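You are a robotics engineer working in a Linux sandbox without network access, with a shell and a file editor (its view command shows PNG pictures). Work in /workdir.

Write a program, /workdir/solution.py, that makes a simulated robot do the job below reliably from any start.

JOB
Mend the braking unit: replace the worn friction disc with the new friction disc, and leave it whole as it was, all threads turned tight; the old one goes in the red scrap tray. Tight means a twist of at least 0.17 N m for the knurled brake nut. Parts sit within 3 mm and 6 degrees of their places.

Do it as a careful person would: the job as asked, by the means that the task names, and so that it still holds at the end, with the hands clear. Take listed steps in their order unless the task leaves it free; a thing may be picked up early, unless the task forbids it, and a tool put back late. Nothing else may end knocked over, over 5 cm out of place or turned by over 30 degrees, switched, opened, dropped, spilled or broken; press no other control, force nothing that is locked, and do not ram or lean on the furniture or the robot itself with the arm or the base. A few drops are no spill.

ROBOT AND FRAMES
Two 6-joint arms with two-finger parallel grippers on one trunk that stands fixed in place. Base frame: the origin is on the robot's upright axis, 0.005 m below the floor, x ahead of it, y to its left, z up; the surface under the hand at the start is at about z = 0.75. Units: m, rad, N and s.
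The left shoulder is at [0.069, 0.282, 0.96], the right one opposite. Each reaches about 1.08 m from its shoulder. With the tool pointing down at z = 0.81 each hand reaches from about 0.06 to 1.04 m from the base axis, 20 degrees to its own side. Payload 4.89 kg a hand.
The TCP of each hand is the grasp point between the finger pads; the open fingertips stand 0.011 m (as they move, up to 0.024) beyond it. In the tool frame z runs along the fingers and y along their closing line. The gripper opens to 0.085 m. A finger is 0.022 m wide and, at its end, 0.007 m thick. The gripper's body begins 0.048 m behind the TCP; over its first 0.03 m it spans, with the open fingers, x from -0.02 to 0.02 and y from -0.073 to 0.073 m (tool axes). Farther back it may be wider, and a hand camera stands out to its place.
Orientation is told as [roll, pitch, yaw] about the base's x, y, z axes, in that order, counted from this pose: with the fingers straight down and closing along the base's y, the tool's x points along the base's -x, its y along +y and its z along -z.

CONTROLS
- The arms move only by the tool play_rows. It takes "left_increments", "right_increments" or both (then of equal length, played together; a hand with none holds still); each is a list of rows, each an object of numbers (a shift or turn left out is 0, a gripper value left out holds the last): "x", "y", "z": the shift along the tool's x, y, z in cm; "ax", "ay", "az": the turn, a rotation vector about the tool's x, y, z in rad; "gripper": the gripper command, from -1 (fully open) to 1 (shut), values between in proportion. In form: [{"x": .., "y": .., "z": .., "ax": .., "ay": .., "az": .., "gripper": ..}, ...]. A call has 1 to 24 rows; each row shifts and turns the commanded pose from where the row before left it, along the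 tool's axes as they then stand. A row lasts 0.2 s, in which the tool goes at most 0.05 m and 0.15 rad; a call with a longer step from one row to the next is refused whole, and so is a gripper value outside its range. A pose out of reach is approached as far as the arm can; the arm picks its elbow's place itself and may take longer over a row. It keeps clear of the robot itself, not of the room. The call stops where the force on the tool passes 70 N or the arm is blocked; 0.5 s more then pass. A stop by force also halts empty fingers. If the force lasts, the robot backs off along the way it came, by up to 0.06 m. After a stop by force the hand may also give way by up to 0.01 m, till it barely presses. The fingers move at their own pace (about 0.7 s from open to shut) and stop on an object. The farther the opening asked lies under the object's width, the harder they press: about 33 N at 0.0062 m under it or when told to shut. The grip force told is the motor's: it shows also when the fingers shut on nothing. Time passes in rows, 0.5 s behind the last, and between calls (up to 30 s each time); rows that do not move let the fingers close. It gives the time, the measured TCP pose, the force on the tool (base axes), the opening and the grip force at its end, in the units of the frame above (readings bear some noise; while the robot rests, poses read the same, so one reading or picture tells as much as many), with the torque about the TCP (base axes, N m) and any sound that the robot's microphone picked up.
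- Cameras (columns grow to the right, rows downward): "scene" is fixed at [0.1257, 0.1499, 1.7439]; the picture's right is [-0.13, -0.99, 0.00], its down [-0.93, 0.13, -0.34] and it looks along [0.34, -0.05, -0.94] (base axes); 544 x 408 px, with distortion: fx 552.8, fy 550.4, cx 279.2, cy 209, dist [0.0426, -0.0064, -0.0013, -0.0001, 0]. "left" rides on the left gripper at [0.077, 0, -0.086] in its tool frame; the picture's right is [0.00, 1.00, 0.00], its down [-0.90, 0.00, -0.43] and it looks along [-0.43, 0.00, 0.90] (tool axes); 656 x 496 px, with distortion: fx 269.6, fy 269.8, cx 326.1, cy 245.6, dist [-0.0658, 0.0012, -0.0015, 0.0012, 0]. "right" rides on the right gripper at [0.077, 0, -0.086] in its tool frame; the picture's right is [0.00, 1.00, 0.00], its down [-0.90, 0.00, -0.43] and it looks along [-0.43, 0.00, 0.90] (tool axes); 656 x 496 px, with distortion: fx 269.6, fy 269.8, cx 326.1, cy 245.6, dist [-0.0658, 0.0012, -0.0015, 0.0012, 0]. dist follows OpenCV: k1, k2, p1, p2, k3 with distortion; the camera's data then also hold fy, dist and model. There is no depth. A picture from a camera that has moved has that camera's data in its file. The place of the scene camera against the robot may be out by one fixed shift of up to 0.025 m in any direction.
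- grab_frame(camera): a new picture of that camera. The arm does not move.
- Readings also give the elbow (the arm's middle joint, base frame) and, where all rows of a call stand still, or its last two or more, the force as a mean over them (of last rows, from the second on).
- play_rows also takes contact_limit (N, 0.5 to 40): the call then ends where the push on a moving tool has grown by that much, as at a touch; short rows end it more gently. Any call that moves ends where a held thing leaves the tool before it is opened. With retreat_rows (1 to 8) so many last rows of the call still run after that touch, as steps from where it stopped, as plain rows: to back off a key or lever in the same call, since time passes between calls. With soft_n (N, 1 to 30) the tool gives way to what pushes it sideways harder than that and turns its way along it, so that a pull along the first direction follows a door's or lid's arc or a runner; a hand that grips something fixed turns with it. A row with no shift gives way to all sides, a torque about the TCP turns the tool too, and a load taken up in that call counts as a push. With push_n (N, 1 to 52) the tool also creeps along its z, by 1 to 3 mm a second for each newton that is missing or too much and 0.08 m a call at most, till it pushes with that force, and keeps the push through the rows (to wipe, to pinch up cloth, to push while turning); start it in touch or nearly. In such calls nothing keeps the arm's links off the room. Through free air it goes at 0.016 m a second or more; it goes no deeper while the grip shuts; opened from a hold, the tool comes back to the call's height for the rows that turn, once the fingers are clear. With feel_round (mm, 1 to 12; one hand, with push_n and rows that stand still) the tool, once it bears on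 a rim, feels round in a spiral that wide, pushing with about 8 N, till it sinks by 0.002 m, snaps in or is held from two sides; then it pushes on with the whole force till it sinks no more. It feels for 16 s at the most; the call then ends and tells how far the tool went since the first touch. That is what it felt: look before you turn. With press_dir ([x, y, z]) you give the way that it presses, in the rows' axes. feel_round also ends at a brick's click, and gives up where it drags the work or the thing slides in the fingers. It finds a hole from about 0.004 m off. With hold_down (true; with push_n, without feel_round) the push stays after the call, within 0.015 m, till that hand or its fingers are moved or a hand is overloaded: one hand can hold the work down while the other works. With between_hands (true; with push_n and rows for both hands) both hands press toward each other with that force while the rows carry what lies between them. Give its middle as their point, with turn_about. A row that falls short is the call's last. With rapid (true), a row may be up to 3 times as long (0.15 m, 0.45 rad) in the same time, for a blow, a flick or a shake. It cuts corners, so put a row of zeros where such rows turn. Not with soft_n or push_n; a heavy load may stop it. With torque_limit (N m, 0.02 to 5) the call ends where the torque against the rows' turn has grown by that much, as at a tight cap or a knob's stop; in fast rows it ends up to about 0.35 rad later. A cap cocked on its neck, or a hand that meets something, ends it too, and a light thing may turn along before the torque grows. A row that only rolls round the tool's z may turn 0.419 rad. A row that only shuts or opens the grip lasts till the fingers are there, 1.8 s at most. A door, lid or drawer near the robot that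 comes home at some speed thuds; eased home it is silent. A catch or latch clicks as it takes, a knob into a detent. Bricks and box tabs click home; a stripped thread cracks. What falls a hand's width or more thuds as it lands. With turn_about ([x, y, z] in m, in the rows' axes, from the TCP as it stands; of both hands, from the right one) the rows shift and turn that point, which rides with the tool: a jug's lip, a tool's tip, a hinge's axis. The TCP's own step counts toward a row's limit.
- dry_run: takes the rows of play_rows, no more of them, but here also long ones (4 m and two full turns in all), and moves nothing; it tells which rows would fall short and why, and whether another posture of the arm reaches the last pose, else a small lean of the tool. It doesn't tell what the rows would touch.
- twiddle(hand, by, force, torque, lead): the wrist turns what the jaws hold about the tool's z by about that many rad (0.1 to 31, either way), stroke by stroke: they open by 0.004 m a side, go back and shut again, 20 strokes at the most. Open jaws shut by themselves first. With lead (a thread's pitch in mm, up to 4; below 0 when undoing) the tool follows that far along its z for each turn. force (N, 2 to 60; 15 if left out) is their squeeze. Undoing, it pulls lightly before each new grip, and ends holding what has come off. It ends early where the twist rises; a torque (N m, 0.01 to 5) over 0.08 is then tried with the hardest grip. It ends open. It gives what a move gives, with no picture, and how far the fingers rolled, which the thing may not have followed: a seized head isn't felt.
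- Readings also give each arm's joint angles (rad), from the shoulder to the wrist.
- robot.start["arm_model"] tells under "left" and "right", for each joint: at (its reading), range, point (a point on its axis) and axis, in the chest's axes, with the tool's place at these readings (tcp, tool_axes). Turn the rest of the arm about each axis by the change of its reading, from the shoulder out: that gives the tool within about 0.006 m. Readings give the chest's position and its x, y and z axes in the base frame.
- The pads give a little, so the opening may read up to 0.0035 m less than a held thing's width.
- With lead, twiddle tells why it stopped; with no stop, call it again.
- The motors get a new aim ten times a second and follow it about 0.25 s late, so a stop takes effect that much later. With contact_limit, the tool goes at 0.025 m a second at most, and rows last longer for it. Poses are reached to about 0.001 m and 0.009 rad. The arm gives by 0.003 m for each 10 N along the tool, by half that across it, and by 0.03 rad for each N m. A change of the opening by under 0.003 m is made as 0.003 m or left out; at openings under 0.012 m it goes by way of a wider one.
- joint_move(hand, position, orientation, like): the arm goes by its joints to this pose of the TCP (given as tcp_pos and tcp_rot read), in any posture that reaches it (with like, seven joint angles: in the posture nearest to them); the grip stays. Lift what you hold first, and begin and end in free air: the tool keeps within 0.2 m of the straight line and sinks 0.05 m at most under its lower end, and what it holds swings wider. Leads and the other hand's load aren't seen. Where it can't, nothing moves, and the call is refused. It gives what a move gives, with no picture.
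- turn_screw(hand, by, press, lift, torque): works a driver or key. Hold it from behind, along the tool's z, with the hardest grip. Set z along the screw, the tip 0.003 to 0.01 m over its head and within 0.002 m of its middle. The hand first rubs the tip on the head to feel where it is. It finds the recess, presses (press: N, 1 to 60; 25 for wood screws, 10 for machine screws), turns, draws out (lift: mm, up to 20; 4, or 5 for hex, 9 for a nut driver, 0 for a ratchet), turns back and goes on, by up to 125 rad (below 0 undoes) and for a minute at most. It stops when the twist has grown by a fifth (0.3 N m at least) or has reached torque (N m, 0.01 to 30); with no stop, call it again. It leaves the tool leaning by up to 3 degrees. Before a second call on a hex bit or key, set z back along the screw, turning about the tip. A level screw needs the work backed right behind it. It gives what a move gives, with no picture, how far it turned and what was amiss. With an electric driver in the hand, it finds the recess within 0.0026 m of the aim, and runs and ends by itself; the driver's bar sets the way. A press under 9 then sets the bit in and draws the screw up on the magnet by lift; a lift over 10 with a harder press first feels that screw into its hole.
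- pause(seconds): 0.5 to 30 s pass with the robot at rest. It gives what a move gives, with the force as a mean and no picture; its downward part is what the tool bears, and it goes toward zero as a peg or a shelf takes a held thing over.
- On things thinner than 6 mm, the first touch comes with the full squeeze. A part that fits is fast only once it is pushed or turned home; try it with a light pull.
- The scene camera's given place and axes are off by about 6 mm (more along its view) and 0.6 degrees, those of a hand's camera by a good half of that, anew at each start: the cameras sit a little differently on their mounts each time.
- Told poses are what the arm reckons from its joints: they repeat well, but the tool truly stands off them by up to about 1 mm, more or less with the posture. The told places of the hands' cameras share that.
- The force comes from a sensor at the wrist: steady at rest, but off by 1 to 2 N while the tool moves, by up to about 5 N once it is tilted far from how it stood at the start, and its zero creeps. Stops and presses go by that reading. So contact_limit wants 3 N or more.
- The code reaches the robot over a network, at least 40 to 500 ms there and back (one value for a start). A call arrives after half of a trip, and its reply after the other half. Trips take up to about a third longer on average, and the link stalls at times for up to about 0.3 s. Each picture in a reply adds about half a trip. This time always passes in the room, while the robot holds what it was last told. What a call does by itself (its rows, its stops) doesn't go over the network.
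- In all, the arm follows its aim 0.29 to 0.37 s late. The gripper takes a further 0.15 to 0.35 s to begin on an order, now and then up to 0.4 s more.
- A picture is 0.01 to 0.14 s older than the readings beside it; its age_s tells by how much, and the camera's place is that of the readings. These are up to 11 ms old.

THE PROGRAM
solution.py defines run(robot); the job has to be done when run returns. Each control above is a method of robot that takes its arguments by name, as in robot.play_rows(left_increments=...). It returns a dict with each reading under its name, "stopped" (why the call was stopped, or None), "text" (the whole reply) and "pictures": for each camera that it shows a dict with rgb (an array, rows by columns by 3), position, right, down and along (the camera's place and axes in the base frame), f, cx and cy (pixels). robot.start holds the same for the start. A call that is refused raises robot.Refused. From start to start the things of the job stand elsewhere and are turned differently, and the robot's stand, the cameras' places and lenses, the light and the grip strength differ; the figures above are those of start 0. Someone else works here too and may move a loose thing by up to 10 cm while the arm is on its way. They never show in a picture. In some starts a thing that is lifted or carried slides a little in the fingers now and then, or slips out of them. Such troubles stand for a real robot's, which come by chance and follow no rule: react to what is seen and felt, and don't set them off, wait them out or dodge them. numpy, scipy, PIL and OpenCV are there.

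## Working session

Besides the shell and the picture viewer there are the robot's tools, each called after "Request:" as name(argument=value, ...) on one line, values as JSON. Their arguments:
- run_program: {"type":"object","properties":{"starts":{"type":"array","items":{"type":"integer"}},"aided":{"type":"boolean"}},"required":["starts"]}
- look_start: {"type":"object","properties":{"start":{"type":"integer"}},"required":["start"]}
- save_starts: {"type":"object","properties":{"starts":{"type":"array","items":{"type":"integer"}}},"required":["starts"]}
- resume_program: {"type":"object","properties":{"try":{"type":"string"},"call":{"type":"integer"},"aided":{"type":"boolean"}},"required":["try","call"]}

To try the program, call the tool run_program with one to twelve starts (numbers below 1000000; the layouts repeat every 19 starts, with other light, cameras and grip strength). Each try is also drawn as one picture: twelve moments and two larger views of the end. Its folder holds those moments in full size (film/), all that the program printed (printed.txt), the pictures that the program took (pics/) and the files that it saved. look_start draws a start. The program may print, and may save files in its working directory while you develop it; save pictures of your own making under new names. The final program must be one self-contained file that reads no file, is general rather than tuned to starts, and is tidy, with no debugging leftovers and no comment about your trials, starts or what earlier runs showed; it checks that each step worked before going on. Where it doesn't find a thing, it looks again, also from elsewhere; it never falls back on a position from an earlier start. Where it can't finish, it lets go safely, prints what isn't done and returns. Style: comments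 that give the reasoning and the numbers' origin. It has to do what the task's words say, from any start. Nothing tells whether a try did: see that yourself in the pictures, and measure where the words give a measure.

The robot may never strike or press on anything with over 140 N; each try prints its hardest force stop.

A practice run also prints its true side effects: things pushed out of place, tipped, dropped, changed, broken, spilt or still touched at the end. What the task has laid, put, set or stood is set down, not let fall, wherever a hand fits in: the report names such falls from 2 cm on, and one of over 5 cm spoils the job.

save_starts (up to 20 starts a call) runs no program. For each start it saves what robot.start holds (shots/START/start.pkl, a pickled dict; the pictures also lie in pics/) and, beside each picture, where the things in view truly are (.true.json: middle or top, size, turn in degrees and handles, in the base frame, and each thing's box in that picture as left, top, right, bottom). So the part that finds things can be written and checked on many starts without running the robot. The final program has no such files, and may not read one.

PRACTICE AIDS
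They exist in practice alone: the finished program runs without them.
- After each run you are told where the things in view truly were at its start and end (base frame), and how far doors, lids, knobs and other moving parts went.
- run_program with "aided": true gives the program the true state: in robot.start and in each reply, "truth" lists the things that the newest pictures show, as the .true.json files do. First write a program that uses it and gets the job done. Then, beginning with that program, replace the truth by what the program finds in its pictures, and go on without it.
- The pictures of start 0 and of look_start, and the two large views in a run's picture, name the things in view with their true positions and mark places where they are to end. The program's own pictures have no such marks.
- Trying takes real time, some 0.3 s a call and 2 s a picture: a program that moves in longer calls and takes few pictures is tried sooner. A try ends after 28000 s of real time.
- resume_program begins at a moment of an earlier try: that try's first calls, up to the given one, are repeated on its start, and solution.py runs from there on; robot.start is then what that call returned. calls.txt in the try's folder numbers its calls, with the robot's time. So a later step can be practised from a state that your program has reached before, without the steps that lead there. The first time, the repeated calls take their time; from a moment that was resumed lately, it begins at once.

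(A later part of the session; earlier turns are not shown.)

```bash
cd /workdir && cat build.sh && cat dev/p0_head.py dev/p1_shapes.py dev/p1b_kinds.py
```

```text
#!/bin/bash
cd /workdir
cat dev/p0_head.py dev/p1_shapes.py dev/p1b_kinds.py dev/p2_vision.py dev/p3_arm.py dev/p4_find.py dev/p5_handle.py dev/p6_job.py > dev/core.py
cp dev/core.py solution.py
for f in "$@"; do cat dev/$f.py >> solution.py; done
python3 -m py_compile solution.py
"""Mend the braking unit: swap the worn friction disc for the new one.

The leaflet gives the stack, bottom to top: hex shaft and three studs, friction disc, pressure
plate, three knurled nuts, red cover.  The left hand takes it apart from the top, parks the parts
on bare table, sets the worn disc in the scrap tray and builds the stack up again.

Everything is located by fitting the known outlines of the parts to edges in the hand camera's
pictures, afresh before each grasp and each placing, since things may be moved and may slip.
Poses are 4 x 4 matrices.  A part's frame lies in the middle of its foot, with z up its axis.
"""
from collections import namedtuple
from contextlib import contextmanager, suppress
from functools import cache, partial
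from itertools import chain, product

import cv2
import numpy as np
from scipy.spatial.transform import Rotation

UP = np.array([0.0, 0.0, 1.0])


# ---------------------------------------------------------------------------------------- poses

def pose(position=(0, 0, 0), turn=(0, 0, 0)):
    """The pose with this position and rotation vector."""
    result = np.eye(4)
    result[:3, :3] = Rotation.from_rotvec(np.array(turn, float)).as_matrix()
    result[:3, 3] = position
    return result


def upright(position, yaw=0.0):
    return pose(position, (0, 0, yaw))


def raised(frame, height):
    return pose((0, 0, height)) @ frame


def apply(frame, points):
    return np.asarray(points, float) @ frame[:3, :3].T + frame[:3, 3]


def relative(frame, other):
    """The pose `other` as seen from `frame`."""
    return np.linalg.solve(frame, other)


def turn_of(frame):
    return Rotation.from_matrix(frame[:3, :3]).as_rotvec()


def tilt_of(frame):
    return float(np.arccos(np.clip(frame[2, 2], -1, 1)))


def yaw_of(frame):
    """The turn about the frame's own z that is left when its tilt is taken out."""
    return float(np.arctan2(frame[1, 0] - frame[0, 1], frame[0, 0] + frame[1, 1]))


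def tipping(frame, tilt):
    """The least turn that gives the frame's z this tilt."""
    way = np.arctan2(frame[1, 2], frame[0, 2])
    return (tilt - tilt_of(frame)) * np.array([-np.sin(way), np.cos(way), 0])


def wrap(angle, period=2 * np.pi):
    return (angle + period / 2) % period - period / 2


def flat_distance(frame, other):
    return float(np.linalg.norm(frame[:2, 3] - other[:2, 3]))


# ---------------------------------------------------------------------------------------- shapes
# Sizes (m) are the parts' own, measured with the jaws and in calibrated pictures.

# How the colour inside an outline differs from the colour outside it, as RGB weights.
ANY = (0, 0, 0)
DARKER = (-0.58, -0.58, -0.58)
GREENER = (0, 1, 0)
BLUER = (0, 0, 1)
REDDER = (0.82, -0.41, -0.41)
YELLOWER = (0.55, 0.25, -0.8)


def ring(radius, z, tint=ANY, at=(0, 0), count=48, facing=1):
    """Samples of a circle, one a row: point, outward normal, tint, facing.

    `facing` is 1 for the rim of a top face, -1 for that of an underside, and 0 on a smooth flank.
    """
    angles = (np.arange(count) + 0.5) * 2 * np.pi / count
    normals = np.c_[np.cos(angles), np.sin(angles), np.zeros(count)]
    return np.c_[normals * radius + (*at, z), normals, np.tile((*tint, facing), (count, 1))]


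def flank(radius, foot, top, tint=ANY, count=5):
    """Samples all over a cylinder's side; those on its skyline serve as outline."""
    heights = foot + (np.arange(count) + 0.5) * (top - foot) / count
    return np.vstack([ring(radius, z, tint, facing=0) for z in heights])


def polygon(corners, z, tint=ANY, spacing=0.004, facing=1):
    """Samples of a counter-clockwise polygon, keeping off the corners, which pictures blur."""
    corners = np.array(corners, float)
    rows = []
    for a, b in zip(corners, np.roll(corners, -1, axis=0)):
        length = np.linalg.norm(b - a)
        along = (b - a) / length
        for s in np.linspace(0.0014, length - 0.0014, max(3, round(length / spacing))):
            rows.append([*(a + along * s), z, along[1], -along[0], 0, *tint, facing])
    return np.array(rows)


def rectangle(half_x, half_y, y=0.0):
    return [(half_x, y - half_y), (half_x, y + half_y), (-half_x, y + half_y), (-half_x, y - half_y)]


def on_circle(radius, count):
    """Points spaced evenly round a circle, the first on the y axis."""
    angles = np.pi / 2 + np.arange(count) * 2 * np.pi / count
    return radius * np.c_[np.cos(angles), np.sin(angles)]


def distances(points, solids, frame):
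    """How far points lie outside of solids that stand in a frame.

    A solid is a cylinder (x, y, radius, foot, top); two half widths more make it a rounded box.
    """
    points = apply(np.linalg.inv(frame), points)
    result = np.inf
    for x, y, radius, foot, top, *half in solids:
        outside = np.abs(points[:, :2] - (x, y)) - (half or 0)
        beside = np.linalg.norm(np.maximum(outside, 0), axis=1) + np.minimum(outside.max(1), 0) - radius
        over = np.maximum(foot - points[:, 2], points[:, 2] - top)
        result = np.minimum(result, np.where(np.minimum(beside, over) > 0, np.hypot(beside, over),
                                             np.maximum(beside, over)))
    return result


class Shape:
    """Outlines to look for, and the cylinders (x, y, radius, foot, top) that can hide them."""

    def __init__(self, outlines, solids):
        self.points, self.normals, self.tints, self.facing = np.hsplit(np.vstack(outlines), (3, 6, 9))
        self.tangents = np.where(self.facing, np.cross(UP, self.normals), UP)
        self.solids = solids

    def outline(self, eye):
        """The samples that show as edges to an eye in the shape's frame, and their ways outward."""
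        rays = eye - self.points
        rays /= np.linalg.norm(rays, axis=1, keepdims=True)
        skyline = np.abs((rays * self.normals).sum(1)) < np.pi / 48 * np.hypot(rays[:, 0], rays[:, 1])
        end_on = np.abs((rays * self.tangents).sum(1)) > 0.93
        index = np.flatnonzero((skyline | (self.facing[:, 0] != 0)) & ~end_on)
        index = index[~self.hides(self.points[index], eye)]
        turned_away = (self.facing != 0) & (self.facing * rays[:, 2:] < 0.1)
        outward = np.where(turned_away, self.facing * UP, self.normals)
        if abs(rays[:, 2].mean()) < 0.6:
            # Faces seen at a glancing angle mirror the room; only the silhouette is sure to show.
            index = index[~self.hides((self.points + 0.001 * outward - 0.05 * rays)[index], eye)]
        return index, outward[index]

    def hides(self, points, eye):
        """Which points are hidden from the eye by this shape; both in the shape's frame."""
        rays = eye - points
        rise = np.where(np.abs(rays[:, 2]) < 1e-9, 1e-9, rays[:, 2])
        hidden = np.zeros(len(points), bool)
        for x, y, radius, foot, top, *_ in self.solids:
            a, b = (foot - points[:, 2]) / rise, (top - points[:, 2]) / rise
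            enter, leave = np.maximum(np.minimum(a, b), 0), np.maximum(a, b)
            start = points[:, :2] - (x, y)
            nearest = -(start * rays[:, :2]).sum(1) / ((rays[:, :2] ** 2).sum(1) + 1e-12)
            nearest = np.clip(nearest, enter, leave)[:, None]
            miss = np.linalg.norm(start + nearest * rays[:, :2], axis=1)
            hidden |= (leave > 1e-4) & (miss < radius - 0.0002)
        return hidden


class Box(Shape):
    """A box of one colour shows only where it ends: at the rims of its far walls and the feet of its near ones."""

    def outline(self, eye):
        index = np.flatnonzero(self.facing[:, 0] * ((eye - self.points) * self.normals).sum(1) < 0)
        return index, self.normals[index]


def ramp(values, low, high):
    return np.clip((values - low) / (high - low), 0, 1)


def shares(colours):
    """Red, green and blue as shares of their sum, which light and shade leave alone."""
    return colours / (colours.sum(-1, keepdims=True) + 15)


# How likely a colour is to be a thing's.  The limits are wide, since the colours shift from start
# to start; colours only propose and veto, and outlines decide.

def red(colours):
    r, g, b = np.moveaxis(shares(colours), -1, 0)
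    return ramp(r - np.maximum(g, b), 0.06, 0.14) * ramp(g - b, 0.16, 0.1)


def golden(colours):
    r, g, b = np.moveaxis(shares(colours), -1, 0)
    return ramp(np.minimum(r, g) - b, 0.01, 0.07)


def grey(colours):
    r, g, b = np.moveaxis(shares(colours), -1, 0)
    return ramp(r - b, 0.14, 0.08)


# A line along which the jaws can take a part: across its axis, or off that through a wall.
Grip = namedtuple("Grip", "width height slope offset", defaults=(0, 0))


class Kind:
    """What a thing looks like, and how it can be held.

    rounds, marks: outlines that do not, and that do, show its turn; period: the turn after which
    it looks the same; colour, radius, middle: colour, size and height of its bulk; grips: the
    best first; rests: the tilts at which it stays put; hollows: what is cut out of its solids.
    """

    def __init__(self, rounds, marks, solids, period, colour, radius, middle,
                 grips=(), rests=(0,), hollows=(), shape=Shape):
        self.rounds = Shape(rounds, solids) if rounds else None
        self.shape = shape(rounds + marks, solids)
        self.height = max(solid[4] for solid in solids)
        self.period, self.colour, self.radius, self.middle = period, colour, radius, middle * UP
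        self.grips, self.rests, self.hollows = grips, rests, hollows

    def gaps(self, points, frame):
        """How far points lie from the material of such a thing in this pose."""
        return np.maximum(distances(points, self.shape.solids, frame), -distances(points, self.hollows, frame))

    def extent(self, frame):
        """The heights of the lowest and the highest point of such a thing in this pose."""
        heights = [apply(frame, (x, y, z))[2] + side * radius * np.sin(tilt_of(frame))
                   for x, y, radius, *ends in self.shape.solids for z in ends[:2] for side in (-1, 1)]
        return min(heights), max(heights)


STUDS = on_circle(0.037, 3)
HEXAGON = on_circle(0.0083, 6)      # the shaft's corners point at the studs

# Heights over the table at which each part's foot sits in the unit.
COVER_SEAT, DISC_SEAT, PLATE_SEAT, NUT_SEAT = 0.043, 0.066, 0.075, 0.081
STUD_TOP = 0.090
NUT_WIDTH = 0.020
THREAD, PITCH = 0.006, 0.001        # a nut runs six turns, and then stands on the stud's point
TRAY_FLOOR = 0.004
STANDS, LIES, HEADSTAND = 0.0, np.pi / 2, np.pi
ON_KNOB = 2.68          # upside down, the cover rests on its knob and its shoulder

COVER_TOP = [ring(0.0523, 0.0705, REDDER, count=72),
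             *[polygon(rectangle(0.025, 0.0045, y), 0.0722, GREENER) for y in (-0.03, 0.03)]]
COVER = Kind([COVER_TOP[0], flank(0.0525, 0, 0.07, REDDER, 12), ring(0.0523, 0.0005, REDDER, facing=-1),
              flank(0.0133, 0.073, 0.091, DARKER, 14), ring(0.0128, 0.072, DARKER, count=24, facing=-1)],
             COVER_TOP[1:],
             [(0, 0, 0.0523, 0.0005, 0.0705), (0, 0, 0.0128, 0.07, 0.092)],
             np.pi, red, 0.0525, 0.05, [Grip(0.026, 0.0825), Grip(0.0025, 0.005, offset=0.0512)],
             (STANDS, LIES, ON_KNOB), [(0, 0, 0.05, -1, 0.068)])
NUT = Kind([ring(0.0097, 0.0254, count=32), ring(0.0032, 0.026, DARKER, count=20),
            flank(0.0096, 0.014, 0.026, YELLOWER), ring(0.0096, 0.0145, count=20, facing=-1),
            flank(0.0065, 0, 0.014, YELLOWER, 7), ring(0.0064, 0, count=24, facing=-1),
            ring(0.0032, 0, DARKER, count=20, facing=-1)], [],
           [(0, 0, 0.0065, 0, 0.015), (0, 0, 0.0096, 0.0145, 0.0254), (0, 0, 0.003, 0.02, 0.026)],
           None, golden, 0.011, 0.015, [Grip(NUT_WIDTH, 0.02), Grip(0.026, 0.013, LIES), Grip(0.013, 0.004)],
           (STANDS, LIES, HEADSTAND))
PLATE = Kind([ring(0.0429, 0.006), ring(0.0154, 0.018, count=36), ring(0.0206, 0.018, count=24),
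              ring(0.021, 0.006, count=24, facing=-1), ring(0.0429, 0, facing=-1), ring(0.0154, 0, facing=-1)],
             [ring(0.0036, z, at=stud, count=12, facing=way) for stud in STUDS for z, way in ((0.006, 1), (0, -1))],
             [(0, 0, 0.043, 0, 0.006), (0, 0, 0.0206, 0.006, 0.018)],
             2 * np.pi / 3, grey, 0.043, 0.006, [Grip(0.042, 0.012), Grip(0.031, 0.003, offset=0.0275)],
             (STANDS, HEADSTAND), [(0, 0, 0.0154, -1, 1)])
TRAY = Kind([], [polygon(rectangle(0.07, 0.06), 0.025, REDDER, 0.006),
                 polygon(rectangle(0.069, 0.059), 0.005, REDDER, 0.006, facing=-1)],    # its foot is rounded
            [(0, 0, 0, 0, 0.025, (0.07, 0.06))],
            np.pi, red, 0.068, 0.02, hollows=[(0, 0, 0, TRAY_FLOOR, 1, (0.067, 0.057))], shape=Box)

# The leaflet leans on a stand.  Its frame lies in its face, in the middle one of three red pictures.
LEAFLET_SLOPE, PICTURE_HEIGHT = 0.98, 0.076
LEAFLET = Kind([], [polygon(np.add(rectangle(0.21, 0.158), (0.022, 0.073)), 0, REDDER, 0.01)],
               [(0.022, 0.073, 0, -0.16, 0, (0.21, 0.158))], 2 * np.pi, red, 0.037, 0)


def disc_kind(colour, lining, hub):
    return Kind([ring(0.0289, 0.009, lining), ring(0.0289, 0.0005, lining, facing=-1),
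                 ring(0.0141, 0.02, hub, count=36), flank(0.014, 0.009, 0.02, hub),
                 ring(0.0141, 0, hub, count=36, facing=-1), ring(0.0077, 0, count=24, facing=-1)],
                [polygon(HEXAGON, 0.02, DARKER, 0.0014)],
                [(0, 0, 0.029, 0.0005, 0.009), (0, 0, 0.014, 0.009, 0.02)],
                np.pi / 3, colour, 0.029, 0.008, [Grip(0.028, 0.0145), Grip(0.058, 0.0045)],
                (STANDS, LIES, HEADSTAND))


NEW_DISC = disc_kind(golden, YELLOWER, BLUER)
WORN_DISC = disc_kind(grey, ANY, ANY)


# What is fixed to the unit, for the hand to keep off: base, flange, body, armature, shaft, studs.
UNIT_SOLIDS = [(0, 0, 0.005, 0, 0.016, (0.07, 0.06)), (0, 0, 0.02, 0, COVER_SEAT, (0.035, 0.035)),
               (0, 0, 0.0486, 0, 0.06), (0, 0, 0.0425, 0, DISC_SEAT), (0, 0, 0.008, 0, 0.086),
               *[(*stud, 0.0045, 0, STUD_TOP) for stud in STUDS]]


def unit_kind(disc, plate, nuts):
    """The open unit, with or without disc and plate, and with nuts on the studs listed."""
    flange = [(x * np.cos(a) - y * np.sin(a), x * np.sin(a) + y * np.cos(a))
              for a in np.arange(4) * np.pi / 2 for x, y in ((0.0552, -0.041), (0.0552, 0.041))]
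    rounds = [ring(0.0486, 0.0593, YELLOWER)]
    marks = [polygon(flange, 0.0415, DARKER, 0.009)]
    marks += [ring(0.0038, 0.0158, DARKER, bolt, 12) for bolt in rectangle(0.0657, 0.0557)]
    solids = [(0, 0, 0.055, 0.012, 0.041), (0, 0, 0.0486, 0.041, 0.0593), (0, 0, 0.0425, 0.06, 0.066)]
    if plate:
        rounds += [ring(0.043, NUT_SEAT), ring(0.0155, PLATE_SEAT + PLATE.height, DARKER)]
        solids += [(0, 0, 0.043, PLATE_SEAT, NUT_SEAT), (0, 0, 0.021, NUT_SEAT, 0.086)]
    else:
        rounds += [ring(0.0425, DISC_SEAT, BLUER)]
        solids += [(*stud, 0.0045, DISC_SEAT, STUD_TOP) for stud in STUDS]
    if disc:
        marks += [polygon(HEXAGON, DISC_SEAT + NEW_DISC.height, DARKER, 0.0014)]
    else:
        marks += [ring(0.0032, 0.0844, count=24)]   # the bright end of the shaft
    for stud in STUDS[sorted(nuts)]:
        marks += [ring(0.0033, NUT_SEAT + NUT.height, DARKER, stud, 24)]
        solids += [(*stud, 0.01, NUT_SEAT, NUT_SEAT + NUT.height)]
    return Kind(rounds, marks, solids, np.pi, grey, 0.043, NUT_SEAT if plate else DISC_SEAT)
```

```bash
cd /workdir && cat dev/p5_handle.py
```

```text
# --------------------------------------------------------------------------------------- handling

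OPENING = 0.014     # the open jaws pass a part by 7 mm a side
TURNS = np.radians(np.arange(0, 360, 15))

# Where a pad may bear on a part: from the pad's middle line, and from the fingertip.  The pad's
# corners serve a leaning hand, whose lowest edge has to stay off the part's shoulder.
PAD_PLACES = [(0, 0.01), (0, 0.007), (0, 0.0035),
              *[(side * x, z) for x, z in ((0.0055, 0.0055), (0.004, 0.0025), (0.007, 0.003), (0.0085, 0.002))
                for side in (-1, 1)]]

Choice = namedtuple("Choice", "grasp width merit")     # the grasp is the hand's pose in the part's frame

# The plate's rim is too thin to stand on; let go at a tilt under 84 degrees, it settles on its foot.
PLATE_TIPS = 1.4


def leans(rest):
    """Angles between fingers and a part's axis at which it can be set down so tilted, the easiest first."""
    angles = sorted(np.linspace(0, np.pi, 49), key=lambda angle: abs(angle - rest))
    return [angle for angle in angles if abs(angle - rest) < MOST_LEAN]


def resting(kind, grip, rest):
    """The least leaning pose of the hand that rests its load on the origin, so tilted."""
    lean = pose(turn=tipping(grip, rest))
    return pose(-np.r_[apply(lean @ grip, kind.middle)[:2], kind.extent(lean @ grip)[0]]) @ lean


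@cache
def grasps(kind, grip, lean, rest):
    """The hand's poses in a part's frame for a grip and a lean, each with its pad's depth.

    The fingers keep off the part's other faces and, when it is set down so tilted, off the table.
    """
    if grip.slope and not np.isclose(lean, LIES):   # end to end, a lean is the same as a turn
        return []
    # A flat pad meets a hollow wall with its edges first, so that is tried with the jaws wider.
    fingers, found = hand_balls(grip.width + (0.01 if grip.offset else 0.005)), []
    for (x, z), side in product(PAD_PLACES, (-1, 1) if lean else (1,)):
        grasp = (pose((0, grip.offset, grip.height), (grip.slope, 0, 0)) @ pose(turn=(0, side * lean, 0))
                 @ pose((-x, 0, fingertip(grip.width) - z)))
        at_rest = resting(kind, np.linalg.inv(grasp), tilt_of(grasp) if rest is None else rest)
        if (np.min(kind.gaps(apply(grasp, fingers[:, :3]), np.eye(4)) - fingers[:, 3]) > 0.0018
                and tilt_of(at_rest) < MOST_LEAN and lowest_point(at_rest, grip.width) > 0.001):
            found.append((grasp, z - abs(x) / 2))
    return found


class Handler(Finder):
    """Takes parts up, sets them down and lowers them into their seats.

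    A fallen part is righted a quarter turn at a time: a hand that leans by 45 degrees takes it,
    spins it by half a turn, and sets it down.
    """

    def __init__(self, robot):
        super().__init__(robot)
        self.failed = []            # the hand's poses of the grasps and placings that have just gone wrong

    def rests(self, part):
        """The tilts at which to set a part down, the best first; None is just as it is held.

        Scrap may as well lie on its face.
        """
        return STANDS, {self.plate: PLATE_TIPS, self.worn: HEADSTAND}.get(part, LIES), None

    def has_failed(self, hand):
        return any(flat_distance(hand, other) < 0.02 and hand[:3, 1] @ other[:3, 1] > 0.85
                   for other in self.failed[-4:])

    @contextmanager
    def going_for(self, hand):
        """Note a pose that the arm turns out not to get to, so that the next go chooses another."""
        try:
            yield
        except FallsShort:
            self.failed.append(hand)
            raise

    def clutter_beside(self, part):
        """Gives a function of a grasp: the share of the fingertips that is over neither part nor table."""
        if part in self.fitted or not part.handled:
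            return lambda choice: 0.0
        step, middle = 0.001, apply(part.frame, part.kind.middle)
        grid = level_grid(middle, self.table, 0.12, step)
        own = np.linalg.norm(grid[..., :2] - middle[:2], axis=2) < part.kind.radius + 0.004
        free = own | bare_table(self.close_views, grid, ~own)[0]

        def share(choice):
            balls = hand_balls(choice.width + OPENING)
            tips = apply(part.frame @ choice.grasp, balls[balls[:, 2] < balls[0, 2] + 0.01, :3])
            columns, rows = np.round((tips - grid[0, 0])[:, :2] / step).astype(int).T
            return 1 - free[rows, columns].mean()
        return share

    def clear_of(self, hand, top):
        """A hand's pose drawn back along its fingers till they are 10 mm or more over this height."""
        return self.arm.within_reach(hand @ pose(max(top + 0.036 - hand[2, 3], 0.02) / hand[2, 2] * UP))

    def room_at(self, hand, gap, part, frame, lift=0.03):
        """The room for a hand at a part and on its way there; none where the arm falls short."""
        if (hand[2, 2] < np.cos(MOST_LEAN) or self.has_failed(hand)
                or not (self.arm.reaches(hand) and self.arm.reaches(raised(hand, lift)))):
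            return -np.inf
        return min(self.clearance(place, gap, part)
                   for place in (hand, self.clear_of(hand, part.kind.extent(frame)[1])))

    def grasp_choices(self, part, frames, lift, rests):
        """Lists of grasps that work with a part in all these poses, the least leaning first."""
        level = np.arctan2(frames[0][2, 1], frames[0][2, 0] + 1e-3)     # the jaws close level at this turn
        turns = [upright((0, 0, 0), level + turn) for turn in TURNS]
        for rest, grip in product(rests, part.kind.grips):
            for lean in leans(tilt_of(frames[0]) if rest is None else rest):
                choices = []
                for (grasp, depth), turn in product(grasps(part.kind, grip, lean, rest), turns):
                    hands = [frame @ turn @ grasp for frame in frames]
                    room = min(self.room_at(hand, grip.width + OPENING, part, frame, lift)
                               for hand, frame in zip(hands, frames))
                    if room > 0.0015:
                        effort = max(abs(self.arm.posture(hand).wrist) + 3 * tilt_of(hand) for hand in hands)
                        merit = min(room, 0.01) + 1.5 * depth - 0.002 * effort
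                        choices.append(Choice(turn @ grasp, grip.width, merit))
                if choices:
                    yield choices

    def plan_grasp(self, part, lift, goal=None):
        """The best grasp with which the arm can lift a part, and set it on a goal."""
        frames = [part.frame] if goal is None or tilt_of(part.frame) > 0.3 else [part.frame, goal]
        clutter, bests = self.clutter_beside(part), []
        for choices in self.grasp_choices(part, frames, max(lift, 0.03), self.rests(part)):
            bests.append(max(choices, key=lambda choice: choice.merit - 0.06 * clutter(choice)))
            if clutter(bests[-1]) < 0.15:
                break
        if not bests:
            self.failed = []
            raise Mishap(f"the fingers cannot get at {part.name}")
        return min(bests, key=lambda choice: round(clutter(choice), 1))

    def confirm(self, part, view):
        """Make sure, from just over it, that a part is still there; unless its neighbours hide it."""
        shape, middle = part.kind.shape, apply(part.frame, part.kind.middle)
        if self.gaps(np.linspace(view.camera[:3, 3], middle, 20)[:16], part).min() < 0.01:
            return
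        frame = fit(shape, part.frame, [*self.close_views, view], [0.002, 0.002, 0.001, 0, 0, 0],
                    reaches=(5, 3, 2, 1.5))
        if match(shape, frame, [view], reach=2.5) < 0.45:
            raise Mishap(f"{part.name} has been moved")
        part.frame = frame

    def pick(self, part, lift, goal=None):
        """Take a part from where it was just seen, and lift it."""
        arm = self.arm
        grasp, width, _ = self.plan_grasp(part, lift, goal)
        arm.jaws(width + OPENING)
        with self.going_for(part.frame @ grasp):
            self.travel(self.clear_of(part.frame @ grasp, part.kind.extent(part.frame)[1]))
            if part not in self.fitted:
                self.confirm(part, arm.look())
            hand = part.frame @ grasp
            touched = arm.feel(hand[:3, 3] - arm.aim[:3, 3], 8)
        if touched and arm.hand[2, 3] > hand[2, 3] + 0.003:
            self.failed += [hand, hand @ upright((0, 0, 0), np.pi)]
            raise Mishap(f"the fingers met something beside {part.name}")

        arm.jaws(0)
        part.handled = True
        if abs(arm.gap - width) > 0.003:
            arm.jaws(width + OPENING)
            raise Mishap(f"the jaws missed {part.name}")
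        # The jaws centre the part along their line; in the other ways it stays where it was.
        arm.load, arm.grip = part, pose(relative(arm.hand, hand)[:3, 3] * (1, 0, 1)) @ np.linalg.inv(grasp)
        self.fitted.discard(part)
        # The cover is a push fit; the unit's weight of some 40 N holds against that pull.
        if arm.feel(lift * UP, 36 if part is self.cover else 20):
            arm.jaws(width + OPENING)
            raise Mishap(f"{part.name} catches on something")

    def check_grip(self, view):
        """Measure how the load sits in the jaws; True if it has slid since it was last seen."""
        arm, shape = self.arm, self.arm.load.kind.shape
        spin = 0.03 if arm.load.kind.period else 0
        pinched = apply(np.linalg.inv(arm.grip), (0.006 - fingertip(arm.gap)) * UP)
        fit_held = partial(fit, shape, views=[view], axes=view.hand[:3, :3], held=True)

        def merit(frame):   # a tilted rim fits two poses, but the pinched spot is still between the pads
            return match(shape, frame, [view], held=True) - 8 * abs(apply(relative(view.hand, frame), pinched)[0])

        firm = fit_held(view.hand @ arm.grip, freedom=[0.002, 0.001, 0, 0, 0, spin], reaches=(4, 3, 2, 1.5))
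        # It may be anywhere down the pads, and may have swung about the jaws' line.  So much
        # freedom always fits a little better, and has to win by a margin.
        loose = max((fit_held(view.hand @ raised(arm.grip, -slide), freedom=[0.005, 0.0005, 0.003, 0.01, swing, spin])
                     for slide, swing in product(np.arange(0, 0.021, 0.004), (0.01, 0.2))), key=merit)
        slid = merit(loose) > merit(firm) + 0.18
        frame = loose if slid else firm
        if match(shape, frame, [view], held=True, reach=1.5) > SEEN:
            arm.grip = relative(view.hand, frame)
        elif arm.gap < SHUT:
            arm.lose_load()
        return slid

    def hand_for(self, frame):
        """The hand's pose that gives its load this pose."""
        return frame @ np.linalg.inv(self.arm.grip)

    def let_go(self):
        arm, part = self.arm, self.arm.load
        arm.jaws(arm.gap + OPENING)
        arm.move(self.clear_of(arm.aim, part.kind.extent(part.frame)[1]), 0.02, settle=True)

    def placing(self, spots):
        """The hand's pose that sets its load down on the first of some spots that will do.

        The load is stood up if the grasp allows it.  Else it is laid with its top toward the
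        shoulder, as far as that goes, and where the next grasp can take it further.
        """
        arm, part = self.arm, self.arm.load
        rests = self.rests(part)
        for (rest, next_rests), spot in product(((STANDS, ()), (rests[1], rests[:1]), (rests[1], rests[1:2]),
                                                 (None, rests[:2]), (None, ())), spots):
            at_rest = resting(part.kind, arm.grip, tilt_of(arm.grip) if rest is None else rest)
            hands = [hand for hand in (arm.facing(spot, yaw) @ at_rest for yaw in TURNS)
                     if self.room_at(hand, arm.gap + OPENING, part, hand @ arm.grip) > -0.001]
            if hands and rest not in (LIES, None):
                return min(hands, key=lambda hand: abs(arm.posture(hand).wrist))
            if hands:
                # A little off the arm's heading, as the last joint stops short of half a turn.
                hand = min(hands, key=lambda hand: (hand @ arm.grip)[:3, 2] @ arm.facing(spot, 0.26)[:3, 0])
                if not next_rests or any(self.grasp_choices(part, [hand @ arm.grip], 0.03, next_rests)):
                    return hand
        self.failed = []
        raise Mishap(f"there is no room to set {part.name} down")

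    def set_down(self, spots):
        """Lower the load on to one of some spots till it bears there, and let go."""
        arm = self.arm
        hand = self.placing(spots)
        with self.going_for(hand):
            self.travel(raised(hand, 0.03))
            if self.check_grip(arm.look()):
                hand = self.placing(spots)
                self.travel(raised(hand, 0.03))
            for force in (4, 6):    # a first stop in mid-air may be the force reading's noise
                touched = arm.feel((hand[2, 3] - 0.012 - arm.aim[2, 3]) * UP, force, fine=0.02)
                if arm.hand[2, 3] < hand[2, 3] + 0.003:
                    break
        # A wide part that hangs askew touches early, with its rim.
        if not touched or arm.hand[2, 3] > hand[2, 3] + max(0.012, 0.45 * arm.load.kind.radius):
            raise Mishap(f"the place for {arm.load.name} is not clear")
        self.let_go()

    def park(self):
        """Set the load down on a free spot; if none is known, look over the table for one."""
        part = self.arm.load
        if not self.overviews:
            self.look_for_room(part)
        try:
            self.set_down(self.free_spots(part) + self.free_spots(part, spare=0.01))
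        except Mishap:
            self.overviews = []
            raise

    def holds_squarely(self):
        """Whether the load is held by its top.  The wrist spins a nut, which has to lie on its axis."""
        arm, grip = self.arm, self.arm.load.kind.grips[0]
        lean, offset = (0.02, 0.0015) if arm.load.kind is NUT else (0.25, 0.01)
        return (tilt_of(arm.grip) < lean and abs(apply(arm.grip, grip.height * UP)[0]) < offset
                and abs(arm.gap - grip.width) < 0.003)

    def fetch(self, part, lift, goal=None):
        """Take up a loose part squarely by its top, standing it up or bringing it nearer first."""
        for _ in range(7):
            self.locate(part)
            if tilt_of(part.frame) > 0.5 or not self.arm.reaches(self.arm.facing(part.frame[:3, 3])):
                self.look_for_room(part)
            self.pick(part, lift, goal)
            if self.holds_squarely():
                return
            self.park()
        raise Mishap(f"{part.name} cannot be gripped squarely")

    def lower_on(self, part, rest, clear, turn):
        """Lower the load over its seat, till its foot stands `rest` over that.

        `clear` is the height from which it is aimed, just over what it has to slip on to, and
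        `turn` its turn against the seat.
        """
        arm = self.arm

        def target(height, nudge=0.0):
            return self.hand_for(raised(self.seat(part), height) @ upright((0, 0, 0), turn + nudge))

        # The pointed studs and shaft guide a part from 2 mm off, but hardly turn it.
        for nudge in (0, 0, 0.05, -0.05, 0.1, -0.1) if part is self.new else (0, 0, 0):
            self.travel(self.at_height(target(clear), self.travel_height(target(clear))))
            view = arm.look()
            if self.check_grip(view) and not (self.holds_squarely() and arm.reaches(target(clear))):
                raise Mishap(f"{part.name} has slid in the fingers")
            self.sight_unit(view)
            self.travel(target(clear, nudge))
            for force in (5, 9):
                arm.feel((target(rest)[2, 3] - 0.004 - arm.aim[2, 3]) * UP, force, fine=0.03)
                excess = arm.hand[2, 3] - target(rest)[2, 3]
                if -0.003 < excess < 0.002:
                    return
                if excess < 0:
                    break
            arm.move(raised(arm.aim, clear - rest - excess), 0.01)
        raise Mishap(f"{part.name} does not go on")
```

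```bash
cd /workdir && cat dev/p4_find.py
```

```text
# ---------------------------------------------------------------------------------------- finding

SURVEY_HEIGHT = 0.32    # the fingertips clear the leaflet, which stands 0.265 m high
LOOKING_GAP = 0.07      # the camera sees a whole part between the fingers


class Part:
    """A loose thing, its seat in the unit's frame, and where it was last seen or put."""

    def __init__(self, name, kind, seat=None):
        self.name, self.kind, self.seat = name, kind, seat
        self.frame = None
        self.handled = self.lost = False


class Finder:
    """Keeps track of the unit and the parts, and takes the hand about without meeting them."""

    def __init__(self, robot):
        self.robot, self.arm = robot, Arm(robot, "left")
        self.table = 0.75           # as told, till the cover has been touched
        self.unit = self.leaflet = None
        self.cover = Part("the cover", COVER, (0, 0, COVER_SEAT))
        self.plate = Part("the pressure plate", PLATE, (0, 0, PLATE_SEAT))
        self.worn = Part("the worn disc", WORN_DISC, (0, 0, DISC_SEAT))
        self.new = Part("the new disc", NEW_DISC, (0, 0, DISC_SEAT))
        self.nuts = [Part(f"nut {number}", NUT, (*stud, NUT_SEAT)) for number, stud in enumerate(STUDS, 1)]
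        self.tray = Part("the scrap tray", TRAY)
        self.parts = [self.cover, self.plate, self.worn, self.new, self.tray, *self.nuts]
        self.fitted = {self.cover, self.plate, self.worn, *self.nuts}
        self.close_views = []       # of the part that was located last
        self.overviews = []         # of the table round the unit

    def seat(self, part):
        return self.unit @ pose(part.seat)

    def others(self, part):
        return [other for other in self.parts if other is not part and other.frame is not None]

    def travel_height(self, hand=np.eye(4)):
        """The TCP's height at which a hand so turned, and its load, pass 15 mm over all parts."""
        arm, lowest = self.arm, lowest_point(hand, 0)
        tops = [part.kind.extent(part.frame)[1] for part in self.others(arm.load)]
        if arm.load:
            lowest = min(lowest, arm.load.kind.extent(hand @ arm.grip)[0])
        return max([self.table + NUT_SEAT + NUT.height, *tops]) + 0.015 + hand[2, 3] - lowest

    def leaflet_gaps(self, points):
        return np.full(len(points), np.inf) if self.leaflet is None else LEAFLET.gaps(points, self.leaflet)

    def past_leaflet(self, start, end, height):
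        """The least height, from this one up, at which the way between two poses clears the leaflet."""
        arm, balls = self.arm, [(0.095, 0.13)]      # this takes in the camera, however it is turned
        if arm.load:
            balls.append((apply(arm.grip, arm.load.kind.middle)[2], arm.load.kind.radius + 0.035))
        way = np.linspace(start[:3, 3], end[:3, 3], 20) * (1, 1, 0)
        while any(self.leaflet_gaps(way + (height + z) * UP).min() < radius for z, radius in balls):
            height += 0.01
        return height

    def at_height(self, hand, height):
        """A hand's pose at another height: in reach, and where the camera can swing past the right shoulder."""
        away = hand[:2, 3] - SHOULDER
        away *= max(0.215 / np.linalg.norm(away) - 1, 0)
        return self.arm.within_reach(pose((*away, height - hand[2, 3])) @ hand)

    def travel(self, target):
        """Go up, across and down to a pose, and come to rest there.  A load is carried low."""
        arm = self.arm
        step = 0.03 if arm.load else 0.045
        if flat_distance(arm.aim, target) > 0.02 or np.linalg.norm(turn_of(relative(arm.aim, target))) > 0.4:
            ends = arm.aim, target
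            height = max(max(self.travel_height(end), 0 if arm.load else end[2, 3]) for end in ends)
            height = self.past_leaflet(*ends, height)
            for end in ends:
                if abs(end[2, 3] - height) > 0.002:
                    arm.move(self.at_height(end, height), step)
        arm.move(target, step, settle=True)

    def hover(self, position, wrist=0.0):
        hand = self.at_height(self.arm.facing(position, wrist), position[2])
        self.travel(self.at_height(hand, self.past_leaflet(hand, hand, hand[2, 3])))

    def look_from(self, position, wrist=0.0):
        with suppress(FallsShort):      # a picture from a little short of the place serves as well
            self.hover(position, wrist)
        return self.arm.look()

    def gaps(self, points, part):
        """How far points lie from the table, the leaflet, the trunk, the unit and all parts but this one."""
        return np.min([points[:, 2] - self.table, self.leaflet_gaps(points),
                       distances(points, TRUNK, self.arm.chest), distances(points, UNIT_SOLIDS, self.unit),
                       *[other.kind.gaps(points, other.frame) for other in self.others(part) if not other.lost]], 0)

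    def clearance(self, hand, gap, part):
        """The room round the hand and the wrist's housing."""
        balls, housing = hand_balls(gap), self.arm.posture(hand).housing
        gaps = self.gaps(np.vstack([apply(hand, balls[:, :3]), housing]), part)
        return float(np.min(gaps - np.r_[balls[:, 3], [HOUSING_RADIUS] * len(housing)]))

    # ---- the unit

    def find_cover(self):
        """Find the closed unit roughly: in the first pictures, else from other places."""
        def views():
            if self.cover.frame is None:
                yield from map(View, self.robot.start["pictures"].values())
            else:
                yield self.look_from((*self.cover.frame[:2, 3], self.table + SURVEY_HEIGHT))
            for post in ((0.6, 0.1), (0.45, 0.5), (0.8, 0.35), (0.4, 0.05), (0.75, -0.1)):
                yield self.look_from((*post, self.table + SURVEY_HEIGHT))
                yield View(self.robot.grab_frame(camera="scene")["pictures"]["scene"])

        for view in views():
            for frame in self.covers_in(view, (0.6, 0.1), 0.6):
                return frame
        raise Mishap("the braking unit is not to be seen")

    def covers_in(self, view, centre, half):
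        """The covers that stand level; those printed on the sloping leaflet do not."""
        zone = (*centre, self.table + COVER_SEAT), half, (0,)
        return [upright(frame[:3, 3], yaw_of(frame)) for frame in detect(COVER, [view], [zone])
                if tilt_of(frame) < 0.15]

    def calibrate(self):
        """Find the unit, the table's height and the true place of the hand's camera.

        The camera's told place is some 4 mm out.  Seen from all round the cover must stay put,
        which fixes all of that but the height; a touch on the cover's knob gives the height.
        """
        arm, cover, top = self.arm, self.cover, Shape(COVER_TOP, COVER.shape.solids)
        arm.jaws(FULL_GAP)
        cover.frame = self.find_cover()
        view = self.look_from((*cover.frame[:2, 3], self.table + SURVEY_HEIGHT))
        for cover.frame in self.covers_in(view, cover.frame[:2, 3], 0.3):
            break
        else:
            raise Mishap("the unit is not where it seemed to be")
        knob = apply(cover.frame, COVER.height * UP)
        left = arm.facing(knob)[:3, 1]
        views = [self.look_from(knob + height * UP + aside * left, wrist) for height, aside, wrist in
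                 ((0.12, 0.06, -1.9), (0.045, 0, -1.9), (0.045, 0, 0), (0.045, 0, 1.9), (0.12, -0.06, 1.9))]
        frame, nudge = fit_with_camera(top, cover.frame, views, [0.02, 0.02, 0.02, 0, 0, 0.2],
                                       [0.004] * 3 + [0.006] * 3, reaches=(16, 16, 12, 8, 5, 3, 2, 1.5, 1.5))
        for view in views:
            view.camera = view.camera @ nudge
        if min(match(top, frame, [view]) for view in views) < 0.7:
            raise Mishap("the pictures of the cover do not agree")
        arm.correction, cover.frame = arm.correction @ nudge, frame

        self.touch_knob()
        error = self.height_over_knob()
        if not arm.feel(-0.006 * UP, 4, fine=0.006):
            raise Mishap("the fingers stopped short of the cover's knob")
        arm.move(raised(arm.aim, 0.016))
        arm.correction = relative(arm.told_mount, raised(arm.told_mount @ arm.correction, error))
        cover.frame = raised(frame, error)
        self.unit = raised(cover.frame, -COVER_SEAT)
        self.table = self.unit[2, 3]

    def find_leaflet(self):
        """Find the one tall thing that stands near the work, so as to keep off it."""
        over_unit = self.arm.facing((*self.unit[:2, 3], self.table + SURVEY_HEIGHT))
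        for aside in (0, -0.15, 0.15):
            views = [self.look_from(apply(over_unit, (0, aside, 0)), wrist) for wrist in (-1.9, 0, 1.9)]
            self.leaflet = detect_leaflet(views, self.unit[:3, 3])
            if self.leaflet is not None:
                return
        print("no leaflet is in sight")

    def height_over_knob(self):
        return self.arm.hand[2, 3] - fingertip(0) - self.cover.frame[2, 3] - COVER.height

    def touch_knob(self):
        """Set the shut fingertips on the cover's knob, feeling from 20 mm over it to 20 mm under."""
        self.hover(apply(self.cover.frame, (COVER.height + fingertip(0) + 0.02) * UP))
        if match(COVER.shape, self.cover.frame, [self.arm.look()], reach=3.0) < SEEN:
            raise Mishap("the unit has been moved")
        self.arm.jaws(0)
        if not self.arm.feel(-0.04 * UP, 4, fine=0.04):
            raise Mishap("the cover's knob was not felt where it was seen")

    def unit_kind(self):
        return unit_kind(self.worn in self.fitted or self.new in self.fitted, self.plate in self.fitted,
                         [number for number, nut in enumerate(self.nuts) if nut in self.fitted])

    def sight_unit(self, view):
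        """Bring the unit's pose up to date from a picture; it is not bolted to the table."""
        kind, height = (COVER, COVER_SEAT) if self.cover in self.fitted else (self.unit_kind(), 0)
        guess = raised(self.unit, height)
        frame = fit(kind.shape, guess, [view], [0.003, 0.003, 0, 0, 0, 0.02], reaches=(5, 3, 2, 1.5))
        if match(kind.shape, frame, [view]) < SEEN:
            found = detect(kind, [view], [(guess[:3, 3], 0.25, (0,))], yaw_of(guess), loose=False)
            if not found:
                return False
            frame = found[0]
        self.unit = raised(frame, -height)
        for part in self.fitted:
            part.frame = self.seat(part)
        return True

    def look_at_unit(self, wrist, rise=0.0):
        return self.look_from((*self.unit[:2, 3], self.travel_height() + rise), wrist)

    def locate_unit(self, wrist=0.0):
        """Look at the unit from straight over it, with the wrist at about this angle, and give that view."""
        self.arm.jaws(LOOKING_GAP)
        for rise, turn in ((0, 0), (0, 0), (0.1, 0), (0, 0.7), (0.15, -0.7), (0, -0.7), (0, 0)):
            before, view = self.unit, self.look_at_unit(wrist + turn, rise)
            if self.sight_unit(view) and rise == 0 and flat_distance(before, self.unit) < 0.015:
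                return view
        # A part that has slipped, or has not gone into its seat, may lie on the unit and hide it.
        if any(part.lost or flat_distance(part.frame, self.unit) < 0.1
               for part in self.others(None) if part not in self.fitted):
            return view
        raise Mishap("the unit is not to be seen")

    def is_seated(self, part, view):
        """Whether a picture shows a part in its seat, by a good margin on 3 mm and 6 degrees."""
        seat, shape = self.seat(part), part.kind.shape
        frame = fit(shape, seat, [view], [0.003, 0.003, 0, 0, 0, 0.1], reaches=(5, 3, 2, 1.5))
        error = relative(seat, frame)
        return (match(shape, frame, [view]) > SEEN and np.linalg.norm(error[:3, 3]) < 0.0022
                and abs(yaw_of(error)) < np.radians(4.5))

    def nut_rise(self, nut):
        """How high over its seat a nut is seen on its stud, or None if it is not there.

        From nearly straight above, its height hardly shows.  So the camera is swung to the unit's
        other side, 40 degrees off the nut's axis, from where a pixel is about a millimetre of rise.
        """
        x, y = relative(self.arm.facing(self.unit[:3, 3]), self.seat(nut))[:2, 3]
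        view = self.locate_unit(np.clip(np.arctan2(y, x), 0.7 - WRIST_SWING, WRIST_SWING - 0.7))
        frames = [raised(self.seat(nut), rise) for rise in np.arange(-0.001, 0.009, 0.0005)]
        frame = max(frames, key=lambda frame: match(NUT.shape, frame, [view], reach=1.5))
        frame = fit(NUT.shape, frame, [view], [0, 0, 0.002, 0, 0, 0], reaches=(2, 1.5))
        seen = match(NUT.shape, frame, [view], reach=2.0) > 0.65    # a bare stud has round outlines too
        return frame[2, 3] - self.seat(nut)[2, 3] if seen else None

    # ---- loose parts

    def search(self, part, views, around, half):
        """The poses at which views show a part about a place, save where its twins stand.

        A part that has been handled may have fallen, to the table or on the unit, and tumbled.
        """
        zones = [((*around[:2, 3], self.table), half, (0,))]
        if part.handled:
            zones += [(self.unit[:3, 3], 0.11, np.arange(0.008, 0.11, 0.012))]
        twins = [other.frame for other in self.others(part) if other.kind is part.kind]
        yaw = 0.0 if part.frame is None else yaw_of(part.frame)
        return [frame for frame in detect(part.kind, views, zones, yaw, tumbled=part.handled)
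                if part.kind.extent(frame)[0] > self.table - 0.006
                and all(np.linalg.norm(apply(frame - twin, part.kind.middle)) > 0.015 for twin in twins)]

    def survey(self, part):
        """Guesses at where a part is, from pairs of high pictures all round the unit.

        The search for the tray begins on the right hand's side, any other on the left hand's.
        """
        height = self.table + SURVEY_HEIGHT
        over_unit, side = self.arm.facing((*self.unit[:2, 3], height)), -1 if part is self.tray else 1
        posts = [] if part.frame is None else [(*part.frame[:2, 3], height)]
        posts += [apply(over_unit, (ahead, side * aside, 0)) for ahead, aside in
                  ((0.03, 0.28), (0.03, -0.28), (-0.15, 0), (-0.1, 0.5), (0.22, 0.2), (0.22, -0.2), (-0.1, -0.5))]
        for post, wrist in product(posts, (0, 1.3)):
            centre = self.arm.within_reach(self.arm.facing(post))
            views = [self.look_from(apply(centre, (0, aside, 0)), wrist) for aside in (-0.06, 0.06)]
            yield from self.search(part, views, centre, 0.45)

    def inspect(self, part, guess):
        """Look for a part at and round a guess, from three sides; True if it was found.

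        Turning the wrist swings the camera by 0.15 m, which gives heights to a millimetre.
        """
        for _ in range(3):
            over = *apply(guess, part.kind.middle)[:2], self.travel_height()
            side = np.copysign(1.5, self.arm.wrist)
            views = self.close_views = [self.look_from(over, wrist) for wrist in (side, 0, -side)]
            frame = refine(part.kind, guess, views, loose=True)
            seen = is_seen(part.kind, frame, views)
            # Unless it plainly stands as it was left, some other pose may explain the pictures better.
            if (not seen or match(part.kind.shape, frame, views) < 0.7 or max(tilt_of(guess), tilt_of(frame)) > 0.15
                    or np.linalg.norm(apply(frame - guess, part.kind.middle)) > 0.008):
                found = self.search(part, views, guess, 0.2)
                near = [other for other in found    # of two stray nuts, keep to the one that is looked at
                        if flat_distance(other, guess) < 0.04 and match(part.kind.shape, other, views) > 0.7]
                frame = next(chain(near, found), frame if seen else None)
            if frame is None:
                return False
            part.frame = frame
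            if flat_distance(frame, guess) < 0.04 and over[2] < self.travel_height() + 0.02:
                return True
            guess = frame
        return False

    def locate(self, part):
        """Find a loose part: where it was last, else round there, else all about the unit."""
        self.arm.jaws(LOOKING_GAP)
        guesses = chain([] if part.frame is None else [part.frame], self.survey(part))
        if not any(self.inspect(part, guess) for guess in guesses):
            raise Mishap(f"{part.name} is not to be seen")
        part.lost = False
        if self.cover not in (part, *self.fitted):  # it is tall enough to be in the hand's way
            self.follow(self.cover, self.close_views)
        for nut in self.nuts:                       # a part that fell may have knocked a nut away
            if nut not in (part, *self.fitted) and flat_distance(nut.frame, part.frame) < 0.07:
                nut.lost = match(NUT.shape, nut.frame, self.close_views) < SEEN

    def follow(self, part, views):
        """Keep up with a part that stands on the table, should it have been moved by up to 0.1 m."""
        if match(part.kind.shape, part.frame, views, reach=3.0) < SEEN:
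            zone = (*part.frame[:2, 3], self.table), 0.25, (0,)
            found = detect(part.kind, views, [zone], yaw_of(part.frame), loose=False)
            part.frame = next((frame for frame in found if flat_distance(frame, part.frame) < 0.12), part.frame)

    # ---- room on the table

    def look_for_room(self, part):
        """Look over the table, from more places if need be, till there is a choice of spots for a part."""
        over_unit = self.arm.facing((*self.unit[:2, 3], self.table + SURVEY_HEIGHT))
        self.overviews = []
        # The fingers hide what lies beyond the unit, unless the wrist is turned.
        for ahead, aside, wrist in ((-0.06, 0, 0), (-0.06, -0.1, 1.5), (-0.06, 0.1, -1.5), (-0.28, 0, 0)):
            self.overviews.append(self.look_from(apply(over_unit, (ahead, aside, 0)), wrist))
            # A part that has to be turned over needs more choice, as the hand will lean far.
            if len(self.free_spots(part)) > (40 if tilt_of(part.frame) > 0.5 else 20):
                return

    def free_spots(self, part, spare=0.025):
        """Places on bare table near the unit, with so much room and reach to spare; the best first."""
        step = 0.004
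        grid = level_grid(self.unit[:3, 3], self.table, 0.55, step)

        def away_from(place):
            return np.linalg.norm(grid[..., :2] - place[:2], axis=2)

        def depth(region):
            return cv2.distanceTransform(np.uint8(region), cv2.DIST_L2, 5) * step

        from_unit = away_from(self.unit[:3, 3])
        known, in_sight = bare_table(self.overviews, grid, (from_unit > 0.1) & (from_unit < 0.17))
        known |= from_unit < 0.105
        # The table is convex, so it ends where the hull of its bare part does.
        patches = cv2.connectedComponents(np.uint8(known))[1]
        known = patches == patches[from_unit < 0.1][0]
        hull = cv2.convexHull(cv2.findNonZero(np.uint8(known)))
        inland = depth(cv2.fillConvexPoly(np.uint8(~in_sight), hull, 1))

        allowed = (from_unit > 0.14 + spare) & (np.abs(away_from(self.arm.base) - 0.61) < 0.3 - spare)
        allowed &= away_from(SHOULDER) > 0.175 + 4 * spare      # a part may be moved by 0.1 m
        allowed &= self.leaflet_gaps(grid.reshape(-1, 3) + 0.13 * UP).reshape(allowed.shape) > 0.1 + spare
        # The way there counts most, then the way back to the unit; round parts are kept far from the edge.
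        cost = 0.7 * away_from(part.frame[:3, 3]) + 0.3 * from_unit - 0.8 * np.minimum(inland, 0.4)
        if part is self.cover:      # the hand has to fit between it and the unit, should a part fall there
            cost -= 4 * np.minimum(from_unit, 0.22)
        for other in self.others(part):
            if other not in self.fitted:
                apart = away_from(apply(other.frame, other.kind.middle))
                allowed &= apart > other.kind.radius + part.kind.radius + 0.015 + spare
                known |= apart < other.kind.radius + 0.02
                if self.cover in (part, other):     # the camera hangs low enough to meet the cover
                    cost -= 6 * np.minimum(apart, 0.14)
        room = depth(known & (from_unit < 0.54))
        allowed &= room > max(part.kind.radius, 0.025) + spare
        cost = np.where(allowed, cost - 3 * np.minimum(room, 0.11), np.inf)     # the camera stands out 0.11 m
        spots = []
        while np.isfinite(cost.min()):
            spots.append(grid[np.unravel_index(cost.argmin(), cost.shape)])
            cost[away_from(spots[-1]) < 0.03] = np.inf
        return spots
```

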